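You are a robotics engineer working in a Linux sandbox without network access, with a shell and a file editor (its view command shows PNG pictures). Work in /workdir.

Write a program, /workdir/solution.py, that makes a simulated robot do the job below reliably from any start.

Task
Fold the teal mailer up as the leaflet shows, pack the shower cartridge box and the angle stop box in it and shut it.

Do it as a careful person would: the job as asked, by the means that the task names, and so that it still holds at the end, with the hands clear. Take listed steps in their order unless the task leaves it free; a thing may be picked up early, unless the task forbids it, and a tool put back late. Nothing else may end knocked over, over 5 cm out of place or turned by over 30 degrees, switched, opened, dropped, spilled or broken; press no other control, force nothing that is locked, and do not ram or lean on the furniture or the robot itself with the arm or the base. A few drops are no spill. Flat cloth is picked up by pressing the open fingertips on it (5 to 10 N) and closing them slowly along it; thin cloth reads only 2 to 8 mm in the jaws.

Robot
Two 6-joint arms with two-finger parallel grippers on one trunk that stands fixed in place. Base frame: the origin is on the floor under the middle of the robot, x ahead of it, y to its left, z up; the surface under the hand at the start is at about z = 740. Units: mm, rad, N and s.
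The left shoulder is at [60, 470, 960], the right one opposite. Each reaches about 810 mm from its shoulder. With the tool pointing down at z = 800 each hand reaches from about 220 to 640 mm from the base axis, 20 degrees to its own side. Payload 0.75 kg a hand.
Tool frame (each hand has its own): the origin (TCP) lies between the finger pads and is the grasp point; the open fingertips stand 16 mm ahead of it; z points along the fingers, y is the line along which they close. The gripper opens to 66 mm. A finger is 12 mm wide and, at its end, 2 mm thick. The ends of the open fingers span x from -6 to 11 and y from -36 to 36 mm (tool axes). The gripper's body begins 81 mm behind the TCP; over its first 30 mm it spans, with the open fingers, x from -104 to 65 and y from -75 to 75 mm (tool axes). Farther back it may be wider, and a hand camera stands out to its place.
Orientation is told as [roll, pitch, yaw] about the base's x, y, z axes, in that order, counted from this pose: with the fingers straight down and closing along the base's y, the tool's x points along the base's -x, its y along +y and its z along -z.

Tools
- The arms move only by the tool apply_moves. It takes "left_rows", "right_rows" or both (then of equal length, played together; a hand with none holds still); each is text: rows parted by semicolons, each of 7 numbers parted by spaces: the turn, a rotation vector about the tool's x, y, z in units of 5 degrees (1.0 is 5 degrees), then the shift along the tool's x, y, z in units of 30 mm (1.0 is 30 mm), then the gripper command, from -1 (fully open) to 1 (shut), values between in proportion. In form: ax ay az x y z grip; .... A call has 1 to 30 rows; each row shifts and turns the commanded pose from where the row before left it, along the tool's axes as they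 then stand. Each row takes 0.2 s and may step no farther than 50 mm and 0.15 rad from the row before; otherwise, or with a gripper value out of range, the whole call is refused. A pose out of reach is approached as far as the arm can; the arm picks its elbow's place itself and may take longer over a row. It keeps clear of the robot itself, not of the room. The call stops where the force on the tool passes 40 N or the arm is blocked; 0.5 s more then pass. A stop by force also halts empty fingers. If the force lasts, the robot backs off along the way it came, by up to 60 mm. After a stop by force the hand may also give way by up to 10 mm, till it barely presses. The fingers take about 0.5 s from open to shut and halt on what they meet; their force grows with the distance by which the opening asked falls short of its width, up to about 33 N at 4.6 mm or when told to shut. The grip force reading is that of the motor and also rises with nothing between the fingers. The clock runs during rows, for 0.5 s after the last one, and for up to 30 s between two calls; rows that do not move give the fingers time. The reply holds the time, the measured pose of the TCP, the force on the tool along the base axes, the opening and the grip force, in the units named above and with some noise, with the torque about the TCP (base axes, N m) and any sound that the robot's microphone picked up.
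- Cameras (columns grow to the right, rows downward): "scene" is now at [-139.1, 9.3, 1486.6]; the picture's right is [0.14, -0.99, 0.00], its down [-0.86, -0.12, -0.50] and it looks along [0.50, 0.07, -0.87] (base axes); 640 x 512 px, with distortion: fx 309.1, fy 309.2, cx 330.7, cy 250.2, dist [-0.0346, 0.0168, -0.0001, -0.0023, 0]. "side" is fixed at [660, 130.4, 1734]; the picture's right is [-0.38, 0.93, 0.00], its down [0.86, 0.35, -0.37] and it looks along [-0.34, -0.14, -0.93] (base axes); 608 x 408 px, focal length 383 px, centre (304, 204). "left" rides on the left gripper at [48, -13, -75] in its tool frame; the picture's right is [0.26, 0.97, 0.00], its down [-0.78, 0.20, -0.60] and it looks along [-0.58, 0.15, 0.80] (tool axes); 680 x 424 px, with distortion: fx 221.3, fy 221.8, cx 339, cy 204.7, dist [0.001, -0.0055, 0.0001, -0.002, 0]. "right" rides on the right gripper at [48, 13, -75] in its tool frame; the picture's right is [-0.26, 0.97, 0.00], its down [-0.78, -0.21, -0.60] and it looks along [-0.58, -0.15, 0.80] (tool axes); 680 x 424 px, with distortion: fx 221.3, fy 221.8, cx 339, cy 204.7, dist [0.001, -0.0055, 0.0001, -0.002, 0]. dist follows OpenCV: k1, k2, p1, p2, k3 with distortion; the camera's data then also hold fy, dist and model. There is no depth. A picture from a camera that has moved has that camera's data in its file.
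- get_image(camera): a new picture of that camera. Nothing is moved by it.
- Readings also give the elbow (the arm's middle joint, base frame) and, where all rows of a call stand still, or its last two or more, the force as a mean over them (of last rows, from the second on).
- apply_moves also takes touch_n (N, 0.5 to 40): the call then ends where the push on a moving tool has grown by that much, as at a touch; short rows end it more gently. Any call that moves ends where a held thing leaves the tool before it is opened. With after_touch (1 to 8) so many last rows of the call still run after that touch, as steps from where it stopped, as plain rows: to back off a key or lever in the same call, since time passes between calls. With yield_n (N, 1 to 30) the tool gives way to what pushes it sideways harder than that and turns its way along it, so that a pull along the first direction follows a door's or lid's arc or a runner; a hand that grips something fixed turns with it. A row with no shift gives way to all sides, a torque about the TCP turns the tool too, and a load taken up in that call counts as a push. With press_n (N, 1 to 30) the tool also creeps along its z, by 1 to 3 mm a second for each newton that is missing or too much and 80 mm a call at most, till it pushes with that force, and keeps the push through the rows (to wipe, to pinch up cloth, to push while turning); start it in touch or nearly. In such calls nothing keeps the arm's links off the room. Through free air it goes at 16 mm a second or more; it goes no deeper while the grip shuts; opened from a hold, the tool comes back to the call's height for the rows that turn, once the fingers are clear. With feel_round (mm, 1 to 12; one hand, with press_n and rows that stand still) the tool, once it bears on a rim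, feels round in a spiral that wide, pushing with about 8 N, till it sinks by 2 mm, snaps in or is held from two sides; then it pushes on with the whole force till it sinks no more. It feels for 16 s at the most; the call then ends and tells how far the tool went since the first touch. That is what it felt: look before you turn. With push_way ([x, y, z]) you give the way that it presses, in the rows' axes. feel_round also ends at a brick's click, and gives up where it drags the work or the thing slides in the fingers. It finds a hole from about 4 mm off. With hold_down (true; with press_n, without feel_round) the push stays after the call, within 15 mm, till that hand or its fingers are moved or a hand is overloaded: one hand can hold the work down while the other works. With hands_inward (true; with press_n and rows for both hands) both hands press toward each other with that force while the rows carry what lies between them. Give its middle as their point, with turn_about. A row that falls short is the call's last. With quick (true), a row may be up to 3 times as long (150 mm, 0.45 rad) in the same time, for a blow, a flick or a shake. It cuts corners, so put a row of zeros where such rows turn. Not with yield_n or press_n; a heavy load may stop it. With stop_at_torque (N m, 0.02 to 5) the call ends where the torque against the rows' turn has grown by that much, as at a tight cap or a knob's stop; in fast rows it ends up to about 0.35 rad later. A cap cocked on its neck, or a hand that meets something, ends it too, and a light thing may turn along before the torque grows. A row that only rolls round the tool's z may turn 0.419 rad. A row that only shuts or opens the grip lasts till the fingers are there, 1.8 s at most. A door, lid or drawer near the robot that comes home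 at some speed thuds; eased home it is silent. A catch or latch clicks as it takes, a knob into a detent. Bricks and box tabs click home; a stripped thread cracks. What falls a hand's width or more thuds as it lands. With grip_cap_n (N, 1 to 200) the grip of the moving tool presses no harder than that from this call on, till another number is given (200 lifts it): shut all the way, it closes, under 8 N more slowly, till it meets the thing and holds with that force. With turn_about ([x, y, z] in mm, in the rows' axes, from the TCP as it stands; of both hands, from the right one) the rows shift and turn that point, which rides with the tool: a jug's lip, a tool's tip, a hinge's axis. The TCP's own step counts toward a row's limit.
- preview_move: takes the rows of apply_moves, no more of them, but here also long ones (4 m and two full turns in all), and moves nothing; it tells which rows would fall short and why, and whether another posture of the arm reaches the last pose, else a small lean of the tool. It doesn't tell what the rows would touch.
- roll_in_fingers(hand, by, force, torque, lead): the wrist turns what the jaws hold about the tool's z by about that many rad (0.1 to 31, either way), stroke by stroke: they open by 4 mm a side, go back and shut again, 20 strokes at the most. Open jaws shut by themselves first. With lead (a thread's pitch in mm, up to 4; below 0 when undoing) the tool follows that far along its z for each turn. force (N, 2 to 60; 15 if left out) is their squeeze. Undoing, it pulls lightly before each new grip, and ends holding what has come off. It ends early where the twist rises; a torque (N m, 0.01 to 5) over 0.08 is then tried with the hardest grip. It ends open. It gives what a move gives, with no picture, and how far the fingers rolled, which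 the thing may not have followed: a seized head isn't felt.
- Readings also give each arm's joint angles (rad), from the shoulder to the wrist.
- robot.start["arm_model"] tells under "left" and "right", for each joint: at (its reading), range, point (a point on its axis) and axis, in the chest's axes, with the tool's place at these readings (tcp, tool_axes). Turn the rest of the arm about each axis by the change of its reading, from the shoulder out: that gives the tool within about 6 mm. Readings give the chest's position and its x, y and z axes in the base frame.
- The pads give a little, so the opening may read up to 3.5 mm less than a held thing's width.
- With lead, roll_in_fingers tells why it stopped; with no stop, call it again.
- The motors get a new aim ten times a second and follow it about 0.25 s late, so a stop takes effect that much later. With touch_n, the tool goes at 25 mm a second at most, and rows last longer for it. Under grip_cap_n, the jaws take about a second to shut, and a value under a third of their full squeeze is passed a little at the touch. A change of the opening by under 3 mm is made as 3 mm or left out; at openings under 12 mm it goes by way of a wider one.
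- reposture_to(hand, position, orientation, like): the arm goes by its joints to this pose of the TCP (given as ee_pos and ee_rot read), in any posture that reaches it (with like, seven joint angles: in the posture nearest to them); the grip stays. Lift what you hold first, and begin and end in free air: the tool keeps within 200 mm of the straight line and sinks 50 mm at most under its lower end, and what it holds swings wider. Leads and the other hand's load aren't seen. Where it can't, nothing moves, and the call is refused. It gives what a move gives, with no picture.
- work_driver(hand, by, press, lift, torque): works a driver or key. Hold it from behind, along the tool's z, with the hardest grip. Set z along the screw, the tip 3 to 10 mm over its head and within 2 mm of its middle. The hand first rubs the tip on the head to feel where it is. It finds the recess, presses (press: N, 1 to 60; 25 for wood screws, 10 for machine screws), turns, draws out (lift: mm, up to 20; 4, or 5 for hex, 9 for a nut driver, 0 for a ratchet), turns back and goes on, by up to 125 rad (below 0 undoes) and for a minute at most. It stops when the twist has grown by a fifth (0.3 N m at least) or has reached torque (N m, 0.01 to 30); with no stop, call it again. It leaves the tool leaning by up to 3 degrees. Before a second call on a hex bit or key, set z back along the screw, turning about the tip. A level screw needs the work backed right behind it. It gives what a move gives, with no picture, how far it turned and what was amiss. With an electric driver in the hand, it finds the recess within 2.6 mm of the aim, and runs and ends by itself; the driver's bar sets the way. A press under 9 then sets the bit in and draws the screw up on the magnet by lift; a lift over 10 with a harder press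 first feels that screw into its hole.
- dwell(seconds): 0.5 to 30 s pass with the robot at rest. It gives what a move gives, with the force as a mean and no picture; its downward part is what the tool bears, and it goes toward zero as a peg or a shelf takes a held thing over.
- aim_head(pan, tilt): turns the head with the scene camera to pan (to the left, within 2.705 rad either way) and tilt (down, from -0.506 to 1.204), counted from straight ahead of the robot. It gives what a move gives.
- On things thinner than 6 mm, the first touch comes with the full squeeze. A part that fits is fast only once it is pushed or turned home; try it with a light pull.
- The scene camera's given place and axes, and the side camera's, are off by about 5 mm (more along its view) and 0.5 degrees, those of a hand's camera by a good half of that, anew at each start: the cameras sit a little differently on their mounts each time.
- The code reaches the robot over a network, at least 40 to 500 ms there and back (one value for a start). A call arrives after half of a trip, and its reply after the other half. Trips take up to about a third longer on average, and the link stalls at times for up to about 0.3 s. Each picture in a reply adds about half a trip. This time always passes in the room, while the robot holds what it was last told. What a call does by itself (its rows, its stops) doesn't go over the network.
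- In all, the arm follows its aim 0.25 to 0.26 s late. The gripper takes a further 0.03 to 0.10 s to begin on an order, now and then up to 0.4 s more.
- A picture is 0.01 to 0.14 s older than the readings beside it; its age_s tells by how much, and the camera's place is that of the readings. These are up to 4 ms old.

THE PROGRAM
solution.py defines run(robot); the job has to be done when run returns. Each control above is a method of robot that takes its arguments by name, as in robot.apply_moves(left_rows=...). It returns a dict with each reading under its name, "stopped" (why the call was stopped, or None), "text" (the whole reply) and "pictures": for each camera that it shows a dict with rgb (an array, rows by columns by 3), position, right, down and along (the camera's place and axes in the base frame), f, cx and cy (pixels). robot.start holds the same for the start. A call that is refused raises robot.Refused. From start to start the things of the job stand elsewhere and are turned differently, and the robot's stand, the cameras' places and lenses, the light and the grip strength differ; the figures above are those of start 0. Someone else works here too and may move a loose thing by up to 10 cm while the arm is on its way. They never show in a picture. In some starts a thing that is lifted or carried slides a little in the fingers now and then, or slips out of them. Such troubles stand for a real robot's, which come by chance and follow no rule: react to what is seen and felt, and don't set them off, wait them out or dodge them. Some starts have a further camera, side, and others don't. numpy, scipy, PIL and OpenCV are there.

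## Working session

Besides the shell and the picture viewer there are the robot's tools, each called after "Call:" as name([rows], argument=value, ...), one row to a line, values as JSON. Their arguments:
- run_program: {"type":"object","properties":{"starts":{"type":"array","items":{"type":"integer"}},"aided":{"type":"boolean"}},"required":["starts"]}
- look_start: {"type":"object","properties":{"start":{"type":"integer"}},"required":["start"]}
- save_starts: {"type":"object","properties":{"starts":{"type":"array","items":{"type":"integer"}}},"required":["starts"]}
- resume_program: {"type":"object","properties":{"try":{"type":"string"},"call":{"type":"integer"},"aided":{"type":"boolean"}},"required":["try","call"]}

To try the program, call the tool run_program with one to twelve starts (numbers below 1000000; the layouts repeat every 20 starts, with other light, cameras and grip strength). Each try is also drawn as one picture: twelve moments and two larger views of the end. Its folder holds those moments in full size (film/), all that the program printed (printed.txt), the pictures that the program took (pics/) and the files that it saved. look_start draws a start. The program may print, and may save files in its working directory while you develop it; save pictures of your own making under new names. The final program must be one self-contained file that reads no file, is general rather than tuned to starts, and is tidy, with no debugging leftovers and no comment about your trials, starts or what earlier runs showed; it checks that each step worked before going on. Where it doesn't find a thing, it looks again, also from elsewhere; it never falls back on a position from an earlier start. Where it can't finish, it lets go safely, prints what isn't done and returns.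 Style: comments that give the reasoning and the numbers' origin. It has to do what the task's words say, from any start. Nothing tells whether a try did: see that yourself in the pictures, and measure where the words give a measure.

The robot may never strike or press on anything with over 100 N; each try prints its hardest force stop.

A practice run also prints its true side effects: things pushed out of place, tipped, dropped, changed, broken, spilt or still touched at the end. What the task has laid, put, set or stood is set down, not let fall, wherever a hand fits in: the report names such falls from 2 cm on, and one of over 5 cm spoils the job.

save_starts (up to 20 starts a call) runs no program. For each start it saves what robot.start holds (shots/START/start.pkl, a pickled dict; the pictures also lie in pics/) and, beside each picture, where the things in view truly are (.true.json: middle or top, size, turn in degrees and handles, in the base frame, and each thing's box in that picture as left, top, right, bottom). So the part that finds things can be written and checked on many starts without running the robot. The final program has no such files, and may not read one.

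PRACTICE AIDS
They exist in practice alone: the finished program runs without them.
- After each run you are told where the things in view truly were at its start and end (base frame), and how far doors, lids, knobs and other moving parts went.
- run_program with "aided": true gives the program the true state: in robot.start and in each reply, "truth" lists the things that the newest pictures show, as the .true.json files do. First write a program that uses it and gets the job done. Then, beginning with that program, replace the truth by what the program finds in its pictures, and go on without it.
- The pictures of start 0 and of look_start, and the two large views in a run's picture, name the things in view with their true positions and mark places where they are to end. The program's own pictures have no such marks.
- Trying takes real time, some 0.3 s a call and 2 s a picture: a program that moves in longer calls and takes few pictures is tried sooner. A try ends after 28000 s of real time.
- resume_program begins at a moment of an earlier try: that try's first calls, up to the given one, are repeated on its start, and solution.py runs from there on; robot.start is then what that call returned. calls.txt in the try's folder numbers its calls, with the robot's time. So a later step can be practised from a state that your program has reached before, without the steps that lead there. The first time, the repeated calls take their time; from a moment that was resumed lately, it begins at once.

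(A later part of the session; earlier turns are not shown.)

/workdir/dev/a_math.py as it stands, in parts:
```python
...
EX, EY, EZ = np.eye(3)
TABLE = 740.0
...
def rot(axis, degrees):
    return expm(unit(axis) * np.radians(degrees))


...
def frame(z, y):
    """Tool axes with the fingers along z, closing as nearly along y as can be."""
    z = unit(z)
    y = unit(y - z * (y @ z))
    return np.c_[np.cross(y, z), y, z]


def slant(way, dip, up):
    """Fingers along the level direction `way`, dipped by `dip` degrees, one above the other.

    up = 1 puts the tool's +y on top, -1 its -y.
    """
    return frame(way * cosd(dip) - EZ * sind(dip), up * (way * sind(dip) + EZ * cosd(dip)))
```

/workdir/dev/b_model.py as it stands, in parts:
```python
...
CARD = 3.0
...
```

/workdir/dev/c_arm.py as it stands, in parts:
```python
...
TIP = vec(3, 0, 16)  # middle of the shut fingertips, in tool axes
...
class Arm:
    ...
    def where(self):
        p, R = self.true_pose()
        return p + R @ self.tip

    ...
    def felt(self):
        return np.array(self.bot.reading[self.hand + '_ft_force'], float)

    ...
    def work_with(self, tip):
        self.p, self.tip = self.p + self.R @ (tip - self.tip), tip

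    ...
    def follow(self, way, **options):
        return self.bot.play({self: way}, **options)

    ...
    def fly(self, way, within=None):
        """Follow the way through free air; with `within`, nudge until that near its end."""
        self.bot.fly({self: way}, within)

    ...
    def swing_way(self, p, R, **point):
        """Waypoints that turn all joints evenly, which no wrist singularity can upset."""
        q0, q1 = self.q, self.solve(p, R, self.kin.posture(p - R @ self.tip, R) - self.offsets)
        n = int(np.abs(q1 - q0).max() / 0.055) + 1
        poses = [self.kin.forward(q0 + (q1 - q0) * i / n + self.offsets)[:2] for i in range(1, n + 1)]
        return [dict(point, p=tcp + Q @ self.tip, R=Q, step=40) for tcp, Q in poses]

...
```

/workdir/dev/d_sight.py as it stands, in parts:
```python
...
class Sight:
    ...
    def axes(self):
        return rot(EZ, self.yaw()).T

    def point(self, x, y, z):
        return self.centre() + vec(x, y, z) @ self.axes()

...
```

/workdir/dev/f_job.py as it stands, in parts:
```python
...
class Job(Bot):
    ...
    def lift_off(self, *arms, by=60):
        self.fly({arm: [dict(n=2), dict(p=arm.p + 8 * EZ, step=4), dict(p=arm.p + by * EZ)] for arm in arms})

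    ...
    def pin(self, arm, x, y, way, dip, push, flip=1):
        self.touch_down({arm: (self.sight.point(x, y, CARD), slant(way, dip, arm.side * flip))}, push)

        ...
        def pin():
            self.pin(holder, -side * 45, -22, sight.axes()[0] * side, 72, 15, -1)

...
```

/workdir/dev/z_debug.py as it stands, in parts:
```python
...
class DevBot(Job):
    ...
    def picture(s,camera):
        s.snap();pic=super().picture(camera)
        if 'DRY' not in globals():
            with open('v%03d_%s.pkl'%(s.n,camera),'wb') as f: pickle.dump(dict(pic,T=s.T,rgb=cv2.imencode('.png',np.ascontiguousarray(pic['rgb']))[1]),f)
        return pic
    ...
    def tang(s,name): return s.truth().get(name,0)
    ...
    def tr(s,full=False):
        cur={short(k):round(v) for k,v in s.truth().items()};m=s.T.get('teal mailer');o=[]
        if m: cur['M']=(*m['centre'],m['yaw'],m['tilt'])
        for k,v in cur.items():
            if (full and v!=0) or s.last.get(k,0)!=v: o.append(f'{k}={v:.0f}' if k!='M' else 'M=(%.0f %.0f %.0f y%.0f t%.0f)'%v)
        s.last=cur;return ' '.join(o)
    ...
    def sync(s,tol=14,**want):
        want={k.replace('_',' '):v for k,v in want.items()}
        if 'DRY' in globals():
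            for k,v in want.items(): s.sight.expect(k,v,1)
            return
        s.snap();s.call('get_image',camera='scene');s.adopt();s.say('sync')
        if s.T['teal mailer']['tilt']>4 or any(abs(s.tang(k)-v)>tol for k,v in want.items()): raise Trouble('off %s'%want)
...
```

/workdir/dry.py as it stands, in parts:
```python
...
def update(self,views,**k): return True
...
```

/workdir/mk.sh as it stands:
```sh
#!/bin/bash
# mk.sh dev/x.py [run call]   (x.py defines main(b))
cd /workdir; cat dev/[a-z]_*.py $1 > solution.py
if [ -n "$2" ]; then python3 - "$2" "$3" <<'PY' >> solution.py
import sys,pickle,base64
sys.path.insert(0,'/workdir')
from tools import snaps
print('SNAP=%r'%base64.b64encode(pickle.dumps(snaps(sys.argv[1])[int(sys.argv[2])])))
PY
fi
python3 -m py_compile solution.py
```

Call:
run_program(starts=[7,1,14], aided=true)

```text
start 7: the program ran to its end; ended at 547 s after 209 calls; force stops 0; side effects: return box left side is still touched; picture: runs/052_start7/film.png
truly, at the start (base frame, mm): teal mailer middle [490.0, 40.0, 741.0], turned 88.0 degrees; shower cartridge box middle [314.0, 315.0, 757.0], turned -68.0 degrees; teal mailer inside top [486.0, 40.0, 743.0], turned 88.0 degrees; angle stop box middle [548.0, -311.0, 756.0], turned -163.0 degrees; teal mailer right lid wing middle [340.0, 144.0, 741.0], turned to 0.0 degrees (shut 90.0, open 0.0); teal mailer right back ear middle [418.0, 154.0, 741.0], turned to 0.0 degrees (shut 90.0, open 0.0); teal mailer right wall top middle [494.0, 188.0, 741.0], turned to -0.0 degrees (shut 90.0, open 0.0); teal mailer right outer wall middle [494.0, 159.0, 741.0], turned to -0.0 degrees (shut 90.0, open 0.0); teal mailer right inner wall middle [495.0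, 216.0, 741.0], turned to 0.0 degrees (shut 90.0, open 0.0); teal mailer left lid wing middle [334.0, -56.0, 741.0], turned to 0.0 degrees (shut 90.0, open 0.0); teal mailer left back ear middle [412.0, -70.0, 741.0], turned to 0.0 degrees (shut 90.0, open 0.0); teal mailer lid middle [338.0, 44.0, 741.0], turned to -0.0 degrees (shut 90.0, open 0.0); teal mailer back wall middle [413.0, 42.0, 741.0], turned to -0.0 degrees (shut 90.0, open 0.0); teal mailer tuck flap middle [266.0, 46.0, 741.0], turned to -0.0 degrees (shut 90.0, open 0.0); teal mailer left inner wall middle [485.0, -136.0, 741.0], turned to 0.0 degrees (shut 90.0, open 0.0); teal mailer left wall top middle [486.0, -108.0, 741.0], turned to -0.0 degrees (shut 90.0, open 0.0)
truly, at the end (base frame, mm): teal mailer middle [327.0, 122.0, 742.0], turned -136.0 degrees; shower cartridge box middle [314.0, 315.0, 757.0], turned -68.0 degrees; teal mailer inside top [330.0, 119.0, 743.0], turned -136.0 degrees; angle stop box middle [548.0, -311.0, 756.0], turned -163.0 degrees; teal mailer left outer wall middle [413.0, 204.0, 741.0], turned to -0.0 degrees (shut 90.0, open 0.0); teal mailer left wall top middle [434.0, 224.0, 741.0], turned to 0.2 degrees (shut 90.0, open 0.0); teal mailer left front ear middle [369.0, 240.0, 765.0], turned to 0.2 degrees (shut 90.0, open 0.0); teal mailer left inner wall middle [454.0, 244.0, 742.0], turned to 0.1 degrees (shut 90.0, open 0.0); teal mailer left back ear middle [450.0, 156.0, 764.0], turned to -0.3 degrees (shut 90.0, open 0.0); teal mailer left lid wing middle [463.0, 125.0, 835.0], turned to 0.1 degrees (shut 90.0, open 0.0); teal mailer front wall middle [288.0, 162.0, 766.0], turned to 79.6 degrees (shut 90.0, open 0.0); teal mailer back wall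 middle [370.0, 77.0, 765.0], turned to 66.8 degrees (shut 90.0, open 0.0); teal mailer right lid wing middle [318.0, -14.0, 835.0], turned to 1.3 degrees (shut 90.0, open 0.0); teal mailer lid middle [391.0, 56.0, 834.0], turned to -0.3 degrees (shut 90.0, open 0.0); teal mailer tuck flap middle [410.0, 35.0, 900.0], turned to 0.0 degrees (shut 90.0, open 0.0); teal mailer right back ear middle [289.0, 0.0, 764.0], turned to -0.1 degrees (shut 90.0, open 0.0)
truly, parts that move: teal mailer right lid wing turns from 90 (shut) to 0 (open) degrees: 0 at the start, 0 to 5.5 on the way, 1.3 at the end; teal mailer right back ear turns from 90 (shut) to 0 (open) degrees: 0 at the start, -0.2 to 0 on the way, -0.1 at the end; teal mailer right wall top turns from 90 (shut) to 0 (open) degrees: -0 at the start, -0 to -0 on the way, -0 at the end; teal mailer right outer wall turns from 90 (shut) to 0 (open) degrees: -0 at the start, -0 to 1.7 on the way, 0.3 at the end; teal mailer right inner wall turns from 90 (shut) to 0 (open) degrees: 0 at the start, 0 to 0.6 on the way, 0.6 at the end; teal mailer left lid wing turns from 90 (shut) to 0 (open) degrees: 0 at the start, 0 to 0.1 on the way, 0.1 at the end; teal mailer left back ear turns from 90 (shut) to 0 (open) degrees: 0 at the start, -0.3 to 0.1 on the way, -0.3 at the end; teal mailer lid turns from 90 (shut) to 0 (open) degrees: -0 at the start, -0.3 to 6.3 on the way, -0.3 at the end
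TROUBLE the right hand cannot reach [299. -62. 895.] ['fold_box:1301', 'repeat:1250', '<lambda>:1301', 'push_back:911', 'swing_way:355', 'solve:277']
#185 lifting the back wall: or=1 back=23 ol=1 (358 -4 742 y-89 t0)
#205 raising the back wall: wr=1 ir=1 back=67 ol=0 (327 122 741 y-136 t0)
END 209 wr=1 ir=1 back=67 front=80 M=(327 122 742 y-136 t0)

start 1: the program ran to its end; ended at 1442 s after 578 calls; force stops 0; side effects: return box right inner is still touched; picture: runs/052_start1/film.png
truly, at the start (base frame, mm): teal mailer middle [416.0, -28.0, 741.0], turned -24.0 degrees; shower cartridge box middle [460.0, 250.0, 757.0], turned -22.0 degrees; teal mailer inside top [417.0, -24.0, 743.0], turned -24.0 degrees; angle stop box middle [311.0, -308.0, 756.0], turned 32.0 degrees; teal mailer front wall middle [385.0, -98.0, 741.0], turned to 0.0 degrees (shut 90.0, open 0.0); teal mailer left front ear middle [283.0, -52.0, 741.0], turned to -0.0 degrees (shut 90.0, open 0.0); teal mailer left back ear middle [343.0, 86.0, 741.0], turned to 0.0 degrees (shut 90.0, open 0.0); teal mailer left lid wing middle [385.0, 153.0, 741.0], turned to 0.0 degrees (shut 90.0, open 0.0); teal mailer left wall top middle [280.0, 31.0, 741.0], turned to -0.0 degrees (shut 90.0, open 0.0); teal mailer left outer wall middle [307.0, 20.0, 741.0], turned to -0.0 degrees (shut 90.0, open 0.0); teal mailer left inner wall middle [254.0, 42.0, 741.0], turned to -0.0 degrees (shut 90.0, open 0.0); teal mailer right front ear middle [488.0, -142.0, 741.0], turned to -0.0 degrees (shut 90.0, open 0.0); teal mailer back wall middle [447.0, 43.0, 741.0], turned to -0.0 degrees (shut 90.0, open 0.0); teal mailer lid middle [477.0, 112.0, 741.0], turned to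 -0.0 degrees (shut 90.0, open 0.0); teal mailer right outer wall middle [525.0, -76.0, 741.0], turned to -0.0 degrees (shut 90.0, open 0.0); teal mailer tuck flap middle [506.0, 177.0, 741.0], turned to -0.0 degrees (shut 90.0, open 0.0)
truly, at the end (base frame, mm): teal mailer middle [471.0, -70.0, 741.0], turned -132.0 degrees; shower cartridge box middle [477.0, -16.0, 760.0], turned -132.0 degrees; teal mailer inside top [474.0, -73.0, 743.0], turned -132.0 degrees; angle stop box middle [443.0, -69.0, 759.0], turned 138.0 degrees; teal mailer right inner wall middle [413.0, -133.0, 791.0], turned to 55.5 degrees (shut 90.0, open 0.0); teal mailer right wall top middle [395.0, -153.0, 791.0], turned to 63.1 degrees (shut 90.0, open 0.0); teal mailer right lid wing middle [423.0, -139.0, 828.0], turned to 86.7 degrees (shut 90.0, open 0.0); teal mailer right back ear middle [432.0, -157.0, 766.0], turned to 87.4 degrees (shut 90.0, open 0.0); teal mailer right outer wall middle [401.0, -147.0, 765.0], turned to 65.2 degrees (shut 90.0, open 0.0); teal mailer right front ear middle [388.0, -118.0, 766.0], turned to 87.3 degrees (shut 90.0, open 0.0); teal mailer lid middle [491.0, -88.0, 836.0], turned to 30.1 degrees (shut 90.0, open 0.0); teal mailer back wall middle [509.0, -105.0, 767.0], turned to 89.8 degrees (shut 90.0, open 0.0); teal mailer front wall middle [433.0, -35.0, 767.0], turned to 89.6 degrees (shut 90.0, open 0.0); teal mailer tuck flap middle [456.0, -57.0, 881.0], turned to 54.8 degrees (shut 90.0, open 0.0); teal mailer left lid wing middle [534.0, -16.0, 828.0], turned to 89.8 degrees (shut 90.0, open 0.0); teal mailer left inner wall middle [529.0, -6.0, 767.0], turned to 85.3 degrees (shut 90.0, open 0.0)
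truly, parts that move: teal mailer front wall turns from 90 (shut) to 0 (open) degrees: 0 at the start, 0 to 135.6 on the way, 89.6 at the end; teal mailer left front ear turns from 90 (shut) to 0 (open) degrees: -0 at the start, -2.4 to 144.7 on the way, 89.4 at the end; teal mailer left back ear turns from 90 (shut) to 0 (open) degrees: 0 at the start, -1.8 to 139.8 on the way, 89.6 at the end; teal mailer left lid wing turns from 90 (shut) to 0 (open) degrees: 0 at the start, 0 to 152.6 on the way, 89.8 at the end; teal mailer left wall top turns from 90 (shut) to 0 (open) degrees: -0 at the start, -0 to 98.4 on the way, 93.9 at the end; teal mailer left outer wall turns from 90 (shut) to 0 (open) degrees: -0 at the start, -0.1 to 90.5 on the way, 89.5 at the end; teal mailer left inner wall turns from 90 (shut) to 0 (open) degrees: -0 at the start, -0 to 110.4 on the way, 85.3 at the end; teal mailer right front ear turns from 90 (shut) to 0 (open) degrees: -0 at the start, -2.4 to 148.5 on the way, 87.3 at the end
TROUBLE the left hand cannot reach [471. -52. 951.] ['shut_box:1330', 'repeat:1250', '<lambda>:1330', 'held:1314', '<lambda>:1330', 'push_lid:1323', 'push_lid:1205', 'swing_way:355', 'solve:277']
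#544 creasing the lid: back=89 lid=16 or=89 tuck=44 wr=118 rr=91 ir=88 (383 -59 824 y-65 t66)
#572 creasing the lid: bel=90 rl=94 back=90 lid=32 or=67 tuck=55 wr=89 rr=53 ir=67 (447 -60 831 y-108 t91)
END 578 front=90 fel=89 bel=90 wl=90 rl=94 ol=90 il=85 fer=87 back=90 lid=30 or=65 tuck=55 wr=87 ber=87 rr=62 ir=56 M=(471 -70 741 y-132 t0)

start 14: the program ran to its end; ended at 516 s after 202 calls; force stops 0; side effects: return box left side is still touched; picture: runs/052_start14/film.png
truly, at the start (base frame, mm): teal mailer middle [356.0, 101.0, 741.0], turned 138.0 degrees; shower cartridge box middle [375.0, 328.0, 757.0], turned 42.0 degrees; teal mailer inside top [353.0, 98.0, 743.0], turned 138.0 degrees; angle stop box middle [331.0, -380.0, 756.0], turned -178.0 degrees; teal mailer right front ear middle [323.0, 232.0, 741.0], turned to -0.0 degrees (shut 90.0, open 0.0); teal mailer left lid wing middle [329.0, -80.0, 741.0], turned to 0.0 degrees (shut 90.0, open 0.0); teal mailer front wall middle [407.0, 158.0, 741.0], turned to 0.0 degrees (shut 90.0, open 0.0); teal mailer left back ear middle [389.0, -30.0, 741.0], turned to 0.0 degrees (shut 90.0, open 0.0); teal mailer lid middle [255.0, -13.0, 741.0], turned to -0.0 degrees (shut 90.0, open 0.0); teal mailer tuck flap middle [207.0, -66.0, 741.0], turned to -0.0 degrees (shut 90.0, open 0.0); teal mailer back wall middle [305.0, 43.0, 741.0], turned to -0.0 degrees (shut 90.0, open 0.0); teal mailer right outer wall middle [267.0, 180.0, 741.0], turned to -0.0 degrees (shut 90.0, open 0.0); teal mailer right wall top middle [246.0, 199.0, 741.0], turned to 0.0 degrees (shut 90.0, open 0.0); teal mailer left outer wall middle [445.0, 22.0, 741.0], turned to -0.0 degrees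 (shut 90.0, open 0.0); teal mailer left wall top middle [466.0, 2.0, 741.0], turned to -0.0 degrees (shut 90.0, open 0.0); teal mailer left inner wall middle [487.0, -16.0, 741.0], turned to -0.0 degrees (shut 90.0, open 0.0)
truly, at the end (base frame, mm): teal mailer middle [322.0, 125.0, 742.0], turned -135.0 degrees; shower cartridge box middle [375.0, 328.0, 757.0], turned 42.0 degrees; teal mailer inside top [325.0, 122.0, 743.0], turned -135.0 degrees; angle stop box middle [331.0, -380.0, 756.0], turned -178.0 degrees; teal mailer left outer wall middle [407.0, 208.0, 741.0], turned to -0.0 degrees (shut 90.0, open 0.0); teal mailer left wall top middle [427.0, 229.0, 741.0], turned to 0.1 degrees (shut 90.0, open 0.0); teal mailer left front ear middle [361.0, 244.0, 765.0], turned to 0.1 degrees (shut 90.0, open 0.0); teal mailer left inner wall middle [447.0, 248.0, 742.0], turned to -0.0 degrees (shut 90.0, open 0.0); teal mailer left back ear middle [443.0, 162.0, 765.0], turned to -0.9 degrees (shut 90.0, open 0.0); teal mailer right lid wing middle [306.0, -2.0, 840.0], turned to 1.4 degrees (shut 90.0, open 0.0); teal mailer right back ear middle [284.0, 4.0, 765.0], turned to -1.0 degrees (shut 90.0, open 0.0); teal mailer left lid wing middle [449.0, 139.0, 840.0], turned to 0.1 degrees (shut 90.0, open 0.0); teal mailer right inner wall middle [197.0, 1.0, 742.0], turned to -0.4 degrees (shut 90.0, open 0.0); teal mailer right wall top middle [217.0, 20.0, 742.0], turned to -0.3 degrees (shut 90.0, open 0.0); teal mailer front wall middle [282.0, 166.0, 766.0], turned to 75.7 degrees (shut 90.0, open 0.0); teal mailer right outer wall middle [238.0, 41.0, 742.0], turned to 0.3 degrees (shut 90.0, open 0.0)
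truly, parts that move: teal mailer right front ear turns from 90 (shut) to 0 (open) degrees: -0 at the start, -0.3 to -0 on the way, -0.3 at the end; teal mailer left lid wing turns from 90 (shut) to 0 (open) degrees: 0 at the start, 0 to 0.1 on the way, 0.1 at the end; teal mailer front wall turns from 90 (shut) to 0 (open) degrees: 0 at the start, 0 to 129.6 on the way, 75.7 at the end; teal mailer left back ear turns from 90 (shut) to 0 (open) degrees: 0 at the start, -4.5 to 0.1 on the way, -0.9 at the end; teal mailer lid turns from 90 (shut) to 0 (open) degrees: -0 at the start, -0 to 6.2 on the way, 0.3 at the end; teal mailer tuck flap turns from 90 (shut) to 0 (open) degrees: -0 at the start, -0 to -0 on the way, 0 at the end; teal mailer back wall turns from 90 (shut) to 0 (open) degrees: -0 at the start, -0 to 80.7 on the way, 74.1 at the end; teal mailer right outer wall turns from 90 (shut) to 0 (open) degrees: -0 at the start, -0 to 2 on the way, 0.3 at the end
TROUBLE a hand met something on its way ['fold_box:1304', 'repeat:1250', '<lambda>:1304', 'push_ears:983', 'fly:337', 'fly:683']
#177 lifting the back wall: back=23 or=1 ol=1 (349 -2 742 y-90 t0)
#196 raising the back wall: front=76 bel=-1 lid=0 back=74 ol=0 ir=1 ber=-1 wr=1 (322 125 741 y-135 t0)
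END 202 front=76 bel=-1 back=74 ir=0 ber=-1 wr=1 M=(322 125 742 y-135 t0)
```

```bash
cd /workdir; grep "^==\|moved\|!!" runs/052_start1/log.txt | cut -c1-170; echo; grep -A14 "lifting the back" runs/052_start7/log.txt | cut -c1-200; grep "^==" runs/052_start7/log.txt | cut -c1-100; grep "^==" runs/052_start14/log.txt | cut -c1-100
```

```text
== #38 cal: M=(416 -28 741 y-24 t0) M=(416 -28 741 y-24 t0)
   moved 45 teal mailer [416.0, -27.0, 741.0] [358.0, -81.0, 741.0] -24.0 -26.0
== #50 placing the blank: M=(358 -81 y-26 M=(358 -81 741 y-26 t0)
   moved 55 teal mailer [358.0, -81.0, 741.0] [338.0, -56.0, 742.0] -26.0 -68.0
== #61 placing the blank: M=(338 -51 742 y-75 M=(338 -51 742 y-75 t0)
   moved 68 teal mailer [338.0, -51.0, 742.0] [353.0, -2.0, 742.0] -75.0 -90.0
== #73 placing the blank: M=(354 -1 y-90 M=(354 -1 742 y-90 t0)
== #95 lifting the front wall: front=1 (352 -2 742 y-90 t0)
== #119 lifting the front wall: front=10 (352 -2 742 y-90 t0)
== #143 lifting the front wall: front=20 (356 -1 742 y-90 t0)
== #163 raising the front wall: front=81 fel=-1 fer=-1 (357 -1 742 y-89 t0)
   moved 172 teal mailer [357.0, -1.0, 742.0] [384.0, 0.0, 786.0] -89.0 -89.0
   moved 173 teal mailer [384.0, 0.0, 786.0] [365.0, -1.0, 764.0] -89.0 -88.0
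   moved 175 teal mailer [365.0, -1.0, 765.0] [356.0, -1.0, 742.0] -89.0 -90.0
   moved 176 teal mailer [356.0, -1.0, 742.0] [361.0, -1.0, 762.0] -90.0 -89.0
   moved 177 teal mailer [361.0, -1.0, 762.0] [371.0, -10.0, 762.0] -89.0 -84.0
== #184 lifting the back wall: front=80 ol=1 fer=1 back=22 or=1 (371 -10 762 y-84 t23)
   moved 186 teal mailer [371.0, -10.0, 762.0] [366.0, -10.0, 742.0] -84.0 -84.0
== #202 raising the back wall: bel=-1 back=79 lid=1 wr=2 ber=-1 (363 -11 742 y-85 t0)
== #229 folding the right ears in: front=74 fer=89 back=72 ber=89 (363 -11 742 y-85 t0)
== #253 folding the left ears in: fel=86 bel=83 back=71 wr=1 (363 -12 742 y-85 t0)
== #272 lifting the edge of the right side: front=75 ber=88 ir=8 (363 -5 741 y-85 t0)
== #292 raising the right outer wall: front=73 or=54 ber=89 rr=1 ir=11 (363 -6 741 y-85 t0)
!! 306 apply_moves stopped in row 12 (right hand): the held thing left the tool; the comm 
!! 311 apply_moves  heard: click
== #326 rolling the right inner wall in: front=90 fel=84 ol=1 back=88 or=90 rr=81 ir=98 (363 -3 741 y-86 t0)
== #344 lifting the edge of the left side: fel=86 il=10 (364 -8 742 y-86 t0)
== #367 raising the left outer wall: bel=85 rl=1 ol=51 il=12 (364 -9 741 y-86 t0)
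!! 380 apply_moves stopped in row 12 (left hand): the held thing left the tool; the comma 
!! 385 apply_moves  heard: click
== #400 rolling the left inner wall in: fel=89 bel=89 rl=82 ol=90 il=97 back=89 rr=82 (363 -10 741 y-87 t0)
   moved 408 shower cartridge box [460.0, 251.0, 757.0] [459.0, 251.0, 844.0] -22.0 -22.0
   moved 409 shower cartridge box [459.0, 251.0, 844.0] [344.0, 179.0, 850.0] -22.0 -87.0
   moved 410 shower cartridge box [344.0, 179.0, 850.0] [361.0, 19.0, 809.0] -87.0 -87.0
   moved 412 shower cartridge box [362.0, 18.0, 807.0] [362.0, 17.0, 775.0] -87.0 -87.0
== #423 shower cartridge box [-27.9   2.5  20. ] 0 0:  (361 -9 741 y-87 t0)
   moved 429 angle stop box [311.0, -307.0, 756.0] [312.0, -306.0, 848.0] 32.0 32.0
   moved 430 angle stop box [312.0, -306.0, 848.0] [351.0, -231.0, 844.0] 32.0 147.0
   moved 431 angle stop box [351.0, -231.0, 844.0] [356.0, -200.0, 845.0] 147.0 -177.0
   moved 432 angle stop box [356.0, -200.0, 845.0] [359.0, -57.0, 803.0] -177.0 -177.0
   moved 436 angle stop box [362.0, -55.0, 806.0] [362.0, -54.0, 774.0] -177.0 -177.0
== #447 angle stop box [44.  -0.3 19. ] -90 0:  (361 -11 741 y-87 t0)
== #469 folding the right wing: rl=95 il=84 lid=-1 tuck=-5 wr=91 (359 -10 742 y-87 t0)
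== #495 folding the left wing: wl=90 tuck=-6 rr=95 ir=84 (358 -10 742 y-86 t0)
== #520 folding the tuck flap: back=90 lid=1 tuck=50 (360 -11 742 y-88 t0)
   moved 537 teal mailer [359.0, -11.0, 741.0] [365.0, -121.0, 780.0] -88.0 -88.0
   moved 537 shower cartridge box [361.0, 19.0, 760.0] [366.0, -86.0, 784.0] -88.0 -89.0
   moved 537 angle stop box [362.0, -55.0, 759.0] [366.0, -154.0, 814.0] -178.0 -178.0
   moved 538 teal mailer [365.0, -121.0, 780.0] [392.0, -101.0, 812.0] -88.0 -62.0
   moved 538 shower cartridge box [366.0, -86.0, 784.0] [350.0, -82.0, 777.0] -89.0 -62.0
   moved 538 angle stop box [366.0, -154.0, 814.0] [384.0, -137.0, 805.0] -178.0 -116.0
   moved 541 teal mailer [392.0, -101.0, 812.0] [383.0, -59.0, 824.0] -62.0 -65.0
   moved 541 shower cartridge box [350.0, -82.0, 777.0] [341.0, -45.0, 786.0] -62.0 -65.0
   moved 541 angle stop box [384.0, -137.0, 805.0] [371.0, -95.0, 825.0] -116.0 -113.0
== #544 creasing the lid: back=89 lid=16 or=89 tuck=44 wr=118 rr=91 ir=88 (383 -59 824 y-65 t66)
   moved 545 teal mailer [383.0, -59.0, 824.0] [440.0, -68.0, 775.0] -65.0 -103.0
   moved 545 shower cartridge box [341.0, -45.0, 786.0] [417.0, -15.0, 775.0] -65.0 -103.0
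   moved 545 angle stop box [371.0, -94.0, 826.0] [415.0, -76.0, 793.0] -113.0 170.0
   moved 546 teal mailer [440.0, -68.0, 775.0] [445.0, -53.0, 746.0] -103.0 -102.0
   moved 546 shower cartridge box [417.0, -15.0, 775.0] [423.0, -3.0, 762.0] -103.0 -102.0
   moved 546 angle stop box [415.0, -76.0, 793.0] [421.0, -65.0, 764.0] 170.0 168.0
   moved 564 teal mailer [439.0, -51.0, 741.0] [480.0, -151.0, 782.0] -102.0 -104.0
   moved 564 shower cartridge box [417.0, -1.0, 760.0] [458.0, -97.0, 779.0] -102.0 -104.0
   moved 564 angle stop box [415.0, -64.0, 759.0] [454.0, -156.0, 801.0] 168.0 169.0
   moved 565 teal mailer [480.0, -151.0, 782.0] [454.0, -112.0, 811.0] -104.0 -100.0
   moved 565 shower cartridge box [458.0, -97.0, 779.0] [436.0, -72.0, 774.0] -104.0 -100.0
   moved 565 angle stop box [454.0, -156.0, 801.0] [429.0, -129.0, 799.0] 169.0 -141.0
   moved 569 teal mailer [454.0, -112.0, 811.0] [447.0, -60.0, 831.0] -100.0 -108.0
   moved 569 shower cartridge box [436.0, -72.0, 774.0] [438.0, -31.0, 782.0] -100.0 -108.0
   moved 569 angle stop box [429.0, -129.0, 799.0] [423.0, -79.0, 820.0] -141.0 -103.0
== #572 creasing the lid: bel=90 rl=94 back=90 lid=32 or=67 tuck=55 wr=89 rr=53 ir=67 (447 -60 831 y-108 t91)
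   moved 573 teal mailer [447.0, -60.0, 831.0] [470.0, -71.0, 741.0] -108.0 -133.0
   moved 573 shower cartridge box [438.0, -31.0, 782.0] [476.0, -17.0, 760.0] -108.0 -133.0
   moved 573 angle stop box [423.0, -79.0, 820.0] [442.0, -70.0, 759.0] -103.0 138.0

== #185 lifting the back wall: or=1 back=23 ol=1 (358 -4 742 y-89 t0)
#193 push 57 r[ 71.7 108.5 101. ] e[ 3.7  2.8 -0.5] F[-2  6 -4] l[-116.   -15.2    2.1] e[-2.  -3.2 -0.9] F[ 1 -1 17] wr=6 lid=5 back=55 ol=3 M=(354 -3 746 y-90 t3)
#194 push 95 r[ 68.7  38.3 104.4] e[0.7 2.4 2.7] F[-1  5 -2] l[-116.1  -15.4    2.1] e[-2.1 -3.4 -0.9] F[-1 -3 19] wr=1 lid=6 ol=0 M=(350 -4 741 y-92 t0)
#195 push 133 r[ 65.4 -13.3  66. ] e[-2.6 -0.8  2.7] F[0 2 4] l[-115.6  -15.1    2. ] e[-1.6 -3.1 -1. ] F[-10  -3  28] or=0 M=(349 -5 741 y-93 t0)
   moved 196 teal mailer [349.0, -5.0, 741.0] [331.0, -7.0, 742.0] -93.0 -102.0
#196 held r[ 66.7 -15.7  62.6] e[-1.3 -3.2 -0.7] F[-1  1  0] lid=2 M=(331 -7 742 y-102 t0)
#197 back r[ 68.3 106.1 102.3] e[0.3 1.8 1.8] F[ 2 -4  1] l[-115.5  -13.5    2.1] e[-1.5 -1.5 -0.9] F[ 3  2 16] lid=1 back=71 M=(330 -7 742 y-103 t0)
   moved 198 teal mailer [330.0, -7.0, 742.0] [330.0, 93.0, 785.0] -103.0 -103.0
#198 back ir=1 lid=0 back=70 ol=2 M=(330 93 785 y-103 t14)
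   moved 199 teal mailer [330.0, 93.0, 785.0] [327.0, 122.0, 741.0] -103.0 -136.0
   see#205 slr 26 0.02 d(30.5 -125.7 47.3) back=75/67
== #205 raising the back wall: wr=1 ir=1 back=67 ol=0 (327 122 741 y-136 t0)
== #38 cal: M=(490 40 741 y88 t0) M=(490 40 741 y88 t0)
== #48 placing the blank: M=(426 -46 M=(426 -46 741 y88 t0)
== #59 placing the blank: M=(407 -83 742 y37 M=(407 -83 742 y37 t0)
== #70 placing the blank: M=(373 -90 y-9 M=(373 -90 742 y-9 t0)
== #80 placing the blank: M=(345 -65 y-57 M=(345 -65 742 y-57 t0)
== #89 placing the blank: M=(342 0 y-88 M=(342 0 742 y-88 t0)
== #98 placing the blank: M=(354 -6 y-87 M=(354 -6 742 y-87 t0)
== #121 lifting the front wall: front=8 (352 -6 742 y-88 t0)
== #145 lifting the front wall: front=21 (358 -3 742 y-88 t0)
== #165 raising the front wall: front=80 (359 -4 741 y-88 t0)
== #185 lifting the back wall: or=1 back=23 ol=1 (358 -4 742 y-89 t0)
== #205 raising the back wall: wr=1 ir=1 back=67 ol=0 (327 122 741 y-136 t0)
== #39 cal: M=(356 101 741 y138 t0) M=(356 101 741 y138 t0)
== #50 placing the blank: M=(403 -8 742 M=(403 -8 742 y138 t0)
== #62 placing the blank: M=(376 6 y-179 M=(376 6 742 y-179 t0)
== #73 placing the blank: M=(342 -11 y-130 M=(342 -11 742 y-130 t0)
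== #83 placing the blank: M=(355 0 y-90 M=(355 0 742 y-90 t0)
== #92 placing the blank: M=(349 -4 y-89 M=(349 -4 742 y-89 t0)
== #112 lifting the front wall: front=8 (347 -4 742 y-90 t0)
== #136 lifting the front wall: front=25 (351 -3 742 y-90 t0)
== #157 raising the front wall: front=77 (354 -4 742 y-89 t0)
== #177 lifting the back wall: back=23 or=1 ol=1 (349 -2 742 y-90 t0)
== #196 raising the back wall: front=76 bel=-1 lid=0 back=74 ol=0 ir=1 ber=-1 wr=1 (322 125 741 y-13
```

```bash
cd /workdir && for s in 7 1 14; do ls -l --time-style=full-iso runs/052_start$s | awk '{print $7,$9}' | sort | sed -n '2p;$p' | tr '\n' ' '; echo; done; ls runs/052_start1 | wc -l; du -sh runs; df -h /workdir | tail -1; grep -B12 -A1 "== #184" runs/052_start1/log.txt | grep -v moved| cut -c1-220;  grep -B9 "== #202" runs/052_start1/log.txt | cut -c1-220; grep -B11 "== #196" runs/052_start14/log.txt | grep -v moved | cut -c1-220; grep -A8 "== #520" runs/052_start1/log.txt | cut -c1-200
```

```text
00:00:00.000000000 calls.txt 01:27:32.323270931 film 
00:00:00.000000000 calls.txt 01:46:23.979312292 film 
00:00:00.000000000 calls.txt 01:26:47.359269287 film 
228
760M	runs
/dev/vda        252G  2.5G   79G   4% /
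#153 held r[ 33.  -23.5  30.6] e[-2.   0.8 -2.3] F[ 0 -3  4] w39.4 front=136 fel=-2 fer=-2
#155 front front=81 fel=-1 fer=-1 M=(357 -1 742 y-89 t0)
   see#163 slr 1048 0.90 d(1.1 -1.1 -0.1) front=85/81
== #163 raising the front wall: front=81 fel=-1 fer=-1 (357 -1 742 y-89 t0)
#172 swung r[ 53.1  20.3 108.9] e[ 1.1 -1.8  0.1] F[ 10 -12   6] w2.9 l[-46.5  63.9   2.5] e[-1.5  1.9 -0.5] F[ 0  0 15] front=77 ol=3 back=58 or=1 M=(384 0 786 y-89 t58)
#176 back started front=80 ol=1 back=23 M=(361 -1 762 y-89 t23)
   see#184 slr 128 0.10 d(-14.1 5.9 -3.7)
== #184 lifting the back wall: front=80 ol=1 fer=1 back=22 or=1 (371 -10 762 y-84 t23)
== #184 lifting the back wall: front=80 ol=1 fer=1 back=22 or=1 (371 -10 762 y-84 t23)
   moved 186 teal mailer [371.0, -10.0, 762.0] [366.0, -10.0, 742.0] -84.0 -84.0
#190 push 56 r[ 70.8 109.8 101.9] e[2.8 2.6 1. ] F[-3  8 -4] l[-114.4  -14.     2.1] e[-0.4 -2.  -0.9] F[-1 -1 18] ol=3 back=54 lid=6 wr=6 M=(365 -11 746 y-84 t3)
#191 push 95 r[ 71.1  40.3 106.1] e[3.1 3.8 4.2] F[ 0  6 -1] l[-114.3  -14.     2.1] e[-0.3 -2.  -0.9] F[ 1 -1 18] ol=0 back=91 wr=2 M=(363 -11 741 y-85 t0)
#192 push 133 r[ 68.2 -10.9  66.2] e[0.2 1.6 2.9] F[-1  3  3] l[-114.2  -13.9    2. ] e[-0.2 -1.9 -1. ] F[ 0 -1 19] or=0
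#193 held r[ 68.1 -14.3  62.9] e[ 0.1 -1.7 -0.4] F[1 1 3] bel=-2 lid=5 ber=-2
#194 back r[ 70.1 106.4 101.8] e[2.1 2.1 1.2] F[ 2 -5  1] l[-114.2  -13.9    2. ] e[-0.2 -1.9 -1. ] F[-3 -1 22] bel=-1 back=79 lid=1 ber=-1 M=(363 -11 742 y-85 t0)
#195 back 
   see#202 slr 945 0.80 d(3.1 -1.3 0.7)
== #202 raising the back wall: bel=-1 back=79 lid=1 wr=2 ber=-1 (363 -11 742 y-85 t0)
   see#177 slr 946 0.77 d(4.9 2.2 0.7)
== #177 lifting the back wall: back=23 or=1 ol=1 (349 -2 742 y-90 t0)
#184 push 57 r[ 71.7 110.1 102.4] e[3.7 3.8 1.1] F[ 0  7 -4] l[-114.9  -11.6    1.7] e[-0.9  0.4 -1.3] F[ 0  0 18] lid=6 back=58 ol=3 wr=7 M=(348 -2 746 y-90 t3)
#185 push 95 r[ 70.6  38.7 103.3] e[2.6 2.6 1.5] F[-1  5 -2] l[-114.9  -11.8    1.7] e[-0.9  0.2 -1.3] F[ 1 -1 17] ol=0 wr=2 M=(345 -3 741 y-91 t0)
#186 push 133 r[ 67.2 -10.9  66.3] e[-0.8  1.7  3. ] F[1 2 4] l[-114.9  -11.7    1.6] e[-0.9  0.3 -1.4] F[-2  0 19] bel=-1 or=0
#187 held r[ 67.8 -13.6  63.8] e[-0.2 -1.1  0.5] F[0 2 3] bel=-4
#188 back r[ 71.2 104.1 101.6] e[ 3.2 -0.2  1.1] F[ 2 -4  2] l[-114.7  -11.7    1.3] e[-0.7  0.3 -1.7] F[ 2  2 18] bel=-1 lid=1 back=81 ber=-1 M=(345 -3 742 y-91 t0)
#189 back back=80 ol=1 ir=1 M=(349 99 786 y-91 t15)
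   see#196 slr 20 0.02 d(26.9 -127.3 45.2) back=70/74
== #196 raising the back wall: front=76 bel=-1 lid=0 back=74 ol=0 ir=1 ber=-1 wr=1 (322 125 741 y-135 t0)
== #520 folding the tuck flap: back=90 lid=1 tuck=50 (360 -11 742 y-88 t0)
#524 steady r[91.   4.5 53.6] e[ 1.  -0.5 -0.4] F[ 1  0 21] 
#527 lid 21 l[-15.4  24.9 126. ] e[-0.4 -2.1 -6.3] F[6 7 0] back=92 lid=20 ber=90 M=(360 -11 741 y-88 t0)
#528 lid 43 l[-16.7  -1.5 111.9] e[-1.7  0.4 -4.6] F[6 8 0] lid=42
#529 lid 62 l[-17.  -18.5  91.6] e[-2.   2.  -2.8] F[1 2 2] fer=90 lid=61
#530 lid 82 l[-17.4 -28.9  65.7] e[-2.4  1.5 -1.7] F[0 1 3] lid=81
#533 insisted l[-14.3 -31.6  67. ] e[ 0.7 -1.3 -0.3] F[3 1 0] lid=80
#536 off back=91 lid=47 M=(359 -11 741 y-88 t0)
   moved 537 teal mailer [359.0, -11.0, 741.0] [365.0, -121.0, 780.0] -88.0 -88.0
```

```bash
cd /workdir; cat > dev/x21.py <<'E'
def main(b):
    S=b.sight;L,R=b.arms
    b.S.update(truth=1,verbose=0);b.sync()
    X,Y,_=S.axes()
    b.pin(R,60,0,-X,50,10)
    def test(name,Rt,tip,w,forces):
        L.work_with(tip);p=S.point(-116,-5,CARD);o=name
        L.fly(L.swing_way(p+40*EZ,Rt,opening=w))
        for F in forces:
            L.fly([dict(p=p+6*EZ)],within=2)
            L.follow([dict(p=p,force=-2*EZ,step=4),dict(force=-F*EZ,n=2)])
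            L.follow([dict(force=-F*EZ+d*F*.35,n=4) for d in (Y,-Y,X,-X,0*X)])
            z=L.where()[2]-TABLE;f=L.felt()[2]
            L.fly([dict(n=2),dict(p=p+10*EZ,step=4)])
            a=b.tang('outer left');o+=f' | {F}: z{z:.1f} F{f:.0f} a{a:.0f} t{b.T["teal mailer"]["tilt"]:.0f}'
            if a>4 or b.T['teal mailer']['tilt']>1:
                b.picture('left');b.picture('right')
                for h in (16,24,36):
                    L.fly([dict(p=p+h*EZ,step=4)]);o+=f' h{h}:a{b.tang("outer left"):.0f} t{b.T["teal mailer"]["tilt"]:.0f}'
                break
        L.fly([dict(p=p+40*EZ)])
        print(o,b.tr())
    test('shut41',slant(X,41,-1),TIP+EY*2,0,(12,16,20,26))
    test('open41',slant(X,41,-1),TIP+EY*17,30,(12,16,20,26))
    test('shut33',slant(X,33,-1),TIP+EY*2,0,(16,20,26))
    Rs=frame(slant(X,41,1)[:,2],Y);Rs=min((Rs,Rs@rot(EZ,180)),key=lambda R:R[2,0])
    test('side41',Rs,TIP+EX*6,36,(12,16,20,26))
    test('shut70',slant(X,70,-1),TIP+EY*2,0,(12,16,20,26))
    b.lift_off(R)
E
./mk.sh dev/x21.py 052_start14 92 && python3 dry.py 14 2>&1 | cut -c1-200
```

```text
   ** CLOSE 100 ['main:1463', 'test:1454'] {'left finger in flight outer left': 10}
   ** CLOSE 104 ['main:1463', 'test:1454'] {'left finger in flight outer left': 10}
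   ** CLOSE 108 ['main:1463', 'test:1454'] {'left finger in flight outer left': 10}
   ** CLOSE 112 ['main:1463', 'test:1454'] {'left finger in flight outer left': 10}
   ** CLOSE 118 ['main:1464', 'test:1454'] {'left finger in flight outer left': 11}
   ** CLOSE 122 ['main:1464', 'test:1454'] {'left finger in flight outer left': 10}
   ** CLOSE 126 ['main:1464', 'test:1454'] {'left finger in flight outer left': 10}
   ** CLOSE 130 ['main:1464', 'test:1454'] {'left finger in flight outer left': 10}
   ** CLOSE 133 ['main:1465', 'test:1450'] {'left table': 10}
   ** CLOSE 134 ['main:1465', 'test:1451'] {'left table': 3}
   ** CLOSE 135 ['main:1465', 'test:1452'] {'left table': 4}
   ** CLOSE 136 ['main:1465', 'test:1454'] {'left table': 4, 'left finger in flight outer left': 10}
   ** CLOSE 137 ['main:1465', 'test:1450'] {'left table': 10}
   ** CLOSE 138 ['main:1465', 'test:1451'] {'left table': 3}
   ** CLOSE 139 ['main:1465', 'test:1452'] {'left table': 4}
   ** CLOSE 140 ['main:1465', 'test:1454'] {'left table': 4, 'left finger in flight outer left': 10}
   ** CLOSE 141 ['main:1465', 'test:1450'] {'left table': 10}
   ** CLOSE 142 ['main:1465', 'test:1451'] {'left table': 3}
   ** CLOSE 143 ['main:1465', 'test:1452'] {'left table': 4}
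   ** CLOSE 144 ['main:1465', 'test:1454'] {'left table': 3, 'left finger in flight outer left': 8, 'left finger in flight rim left': 11}
   ** CLOSE 181 ['main:1468', 'test:1454'] {'left finger in flight outer left': 11}
dry ok ['END 183 M=(349 -4 742 y-89 t0)']
```

```bash
cd /workdir && sed -i "/shut33/d" dev/x21.py && ./mk.sh dev/x21.py 052_start14 92
```

```text
(no output)
```

Call:
resume_program(try="052_start14", call=92, aided=true)

```text
start 14: the program ran to its end; ended at 280 s after 43 calls; force stops 1, the hardest at 41 N; side effects: return box is still touched; picture: runs/053_start14/film.png
truly, at the start (base frame, mm): teal mailer middle [356.0, 101.0, 741.0], turned 138.0 degrees; shower cartridge box middle [375.0, 328.0, 757.0], turned 42.0 degrees; teal mailer inside top [353.0, 98.0, 743.0], turned 138.0 degrees; angle stop box middle [331.0, -380.0, 756.0], turned -178.0 degrees; teal mailer right front ear middle [323.0, 232.0, 741.0], turned to -0.0 degrees (shut 90.0, open 0.0); teal mailer left lid wing middle [329.0, -80.0, 741.0], turned to 0.0 degrees (shut 90.0, open 0.0); teal mailer front wall middle [407.0, 158.0, 741.0], turned to 0.0 degrees (shut 90.0, open 0.0); teal mailer left back ear middle [389.0, -30.0, 741.0], turned to 0.0 degrees (shut 90.0, open 0.0); teal mailer lid middle [255.0, -13.0, 741.0], turned to -0.0 degrees (shut 90.0, open 0.0); teal mailer tuck flap middle [207.0, -66.0, 741.0], turned to -0.0 degrees (shut 90.0, open 0.0); teal mailer back wall middle [305.0, 43.0, 741.0], turned to -0.0 degrees (shut 90.0, open 0.0); teal mailer right outer wall middle [267.0, 180.0, 741.0], turned to -0.0 degrees (shut 90.0, open 0.0); teal mailer right wall top middle [246.0, 199.0, 741.0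], turned to 0.0 degrees (shut 90.0, open 0.0); teal mailer left outer wall middle [445.0, 22.0, 741.0], turned to -0.0 degrees (shut 90.0, open 0.0); teal mailer left wall top middle [466.0, 2.0, 741.0], turned to -0.0 degrees (shut 90.0, open 0.0); teal mailer left inner wall middle [487.0, -16.0, 741.0], turned to -0.0 degrees (shut 90.0, open 0.0)
truly, at the end (base frame, mm): teal mailer middle [355.0, -2.0, 741.0], turned -93.0 degrees; shower cartridge box middle [375.0, 328.0, 757.0], turned 42.0 degrees; teal mailer inside top [359.0, -2.0, 743.0], turned -93.0 degrees; angle stop box middle [331.0, -380.0, 756.0], turned -178.0 degrees; teal mailer right outer wall middle [350.0, -121.0, 742.0], turned to 0.5 degrees (shut 90.0, open 0.0); teal mailer left outer wall middle [361.0, 117.0, 743.0], turned to 3.4 degrees (shut 90.0, open 0.0); teal mailer right wall top middle [348.0, -150.0, 742.0], turned to 0.1 degrees (shut 90.0, open 0.0); teal mailer left wall top middle [362.0, 146.0, 745.0], turned to -0.9 degrees (shut 90.0, open 0.0); teal mailer right front ear middle [274.0, -110.0, 742.0], turned to 0.1 degrees (shut 90.0, open 0.0); teal mailer right back ear middle [425.0, -118.0, 742.0], turned to 0.1 degrees (shut 90.0, open 0.0); teal mailer left front ear middle [285.0, 114.0, 742.0], turned to 1.1 degrees (shut 90.0, open 0.0); teal mailer left inner wall middle [363.0, 174.0, 746.0], turned to -0.5 degrees (shut 90.0, open 0.0); teal mailer right inner wall middle [347.0, -178.0, 742.0], turned to 0.0 degrees (shut 90.0, open 0.0); teal mailer front wall middle [278.0, 2.0, 742.0], turned to 0.0 degrees (shut 90.0, open 0.0); teal mailer back wall middle [432.0, -6.0, 742.0], turned to 0.0 degrees (shut 90.0, open 0.0); teal mailer left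 back ear middle [436.0, 107.0, 742.0], turned to 1.2 degrees (shut 90.0, open 0.0)
truly, parts that move: teal mailer right front ear turns from 90 (shut) to 0 (open) degrees: -0 at the start, -0 to 10.2 on the way, 0.1 at the end; teal mailer left lid wing turns from 90 (shut) to 0 (open) degrees: 0 at the start, 0 to 0 on the way, 0 at the end; teal mailer front wall turns from 90 (shut) to 0 (open) degrees: 0 at the start, 0 to 0 on the way, 0 at the end; teal mailer left back ear turns from 90 (shut) to 0 (open) degrees: 0 at the start, 0 to 1.2 on the way, 1.2 at the end; teal mailer lid turns from 90 (shut) to 0 (open) degrees: -0 at the start, -0 to -0 on the way, -0 at the end; teal mailer tuck flap turns from 90 (shut) to 0 (open) degrees: -0 at the start, -0 to -0 on the way, -0 at the end; teal mailer back wall turns from 90 (shut) to 0 (open) degrees: -0 at the start, -0 to 1.9 on the way, 0 at the end; teal mailer right outer wall turns from 90 (shut) to 0 (open) degrees: -0 at the start, -0 to 11 on the way, 0.5 at the end
shut41 | 12: z1.8 F10 a-0 t0 | 16: z1.7 F14 a-0 t0 | 20: z1.1 F18 a12 t1 h16:a12 t3 h24:a10 t6 h36:a6 t10 fer=10 back=2 or=11 ol=5 ber=10 M=(349 -3 759 y-89 t11)
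open41 | 12: z1.9 F12 a15 t1 h16:a13 t3 h24:a10 t6 h36:a7 t10 M=(351 -2 759 y-90 t11)
TROUBLE a hand met something on its way ['test:1448', 'fly:337', 'fly:683']
#73 placing the blank: M=(342 -11 y-130 M=(342 -11 742 y-130 t0)
#83 placing the blank: M=(355 0 y-90 M=(355 0 742 y-90 t0)
END 135 fer=0 bel=1 back=0 or=0 ol=3 rl=-1 ber=0 fel=1 M=(355 -2 741 y-93 t0)
```

```bash
cd /workdir && ls runs/053_start14/pics | tr '\n' ' '; cat runs/053_start14/log.txt | cut -c1-200; python3 - <<'E'
from PIL import Image
import glob
f=sorted(glob.glob('/workdir/runs/053_start14/pics/*_left.png'));print(f)
im=Image.open(f[1] if '000' in f[0] else f[0]).rotate(180);w,h=im.size
im.crop((w//2-110,h//2-110,w//2+110,h//2+60)).resize((1100,850),Image.BICUBIC).save('/workdir/pics/s.png')
E
```

```text
117_right.json 117_right.png 118_scene.json 118_scene.png 142_left.json 142_left.png 143_right.json 143_right.png 158_left.json 158_left.png 159_right.json 159_right.png #93 sync M=(349 -4 742 y-89 t0)
   moved 122 teal mailer [347.0, 3.0, 757.0] [348.0, 1.0, 742.0] -89.0 -89.0
   moved 135 teal mailer [351.0, -2.0, 759.0] [355.0, -2.0, 741.0] -90.0 -93.0
!! 135 apply_moves stopped in row 16 (right hand): the force on the tool passed its limit 
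['/workdir/runs/053_start14/pics/142_left.png', '/workdir/runs/053_start14/pics/158_left.png']
```

View /workdir/pics/s.png

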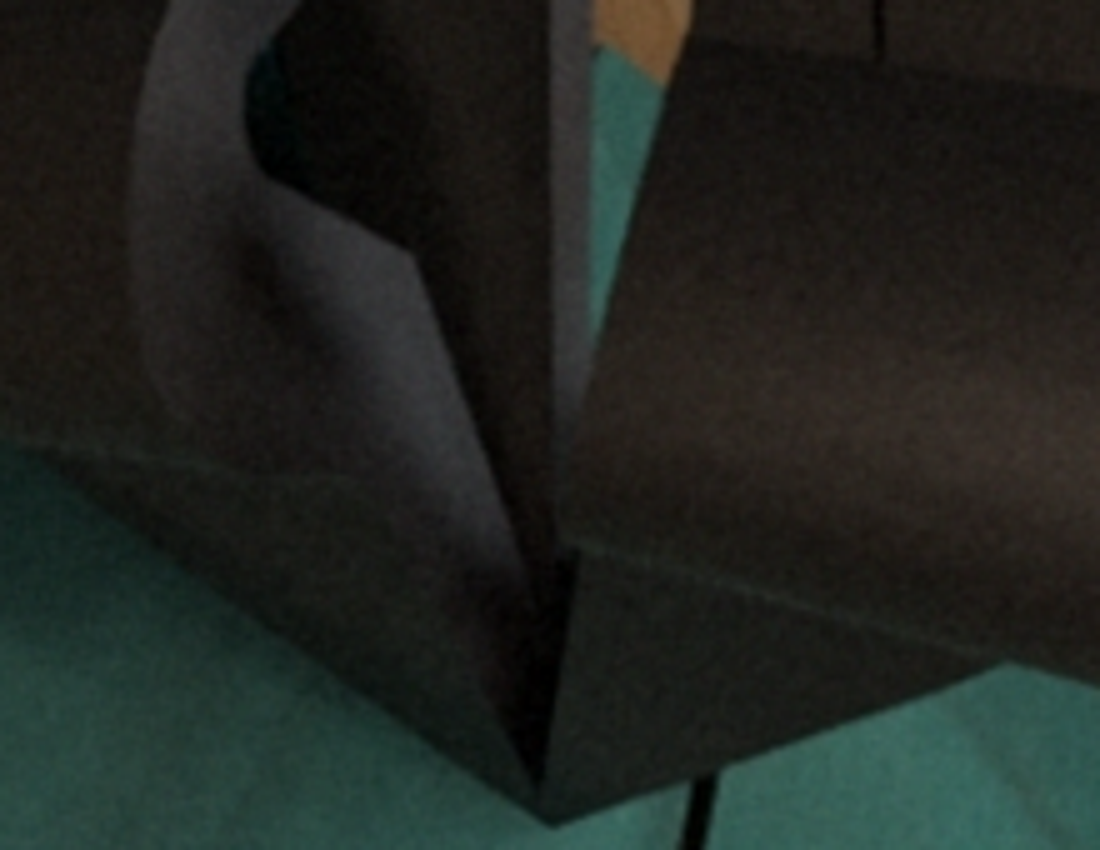

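```bash
cd /workdir && python3 - <<'E'
s=open('dev/x21.py').read()
i=s.index("    test('shut41'")
s=s[:i]+'''    Rs=frame(slant(X,41,1)[:,2],Y);Rs=min((Rs,Rs@rot(EZ,180)),key=lambda R:R[2,0])
    if test('side41',Rs,TIP+EX*6,60,(12,16,20,24,28)): return
    L.fly([dict(p=L.p+40*EZ)])
    if test('shut70',slant(X,70,-1),TIP+EY*2,0,(12,16,20,24)): return
    b.lift_off(R)
'''
s=s.replace("        print(o,b.tr())\n","        print(o,b.tr());return 'h16' in o\n").replace("                b.picture('left');b.picture('right')\n","")
open('dev/x21.py','w').write(s)
E
./mk.sh dev/x21.py 052_start14 92 && python3 dry.py 14 2>&1 | grep -v "in flight" | cut -c1-200
```

```text
dry ok ['END 138 M=(349 -4 742 y-89 t0)']
```

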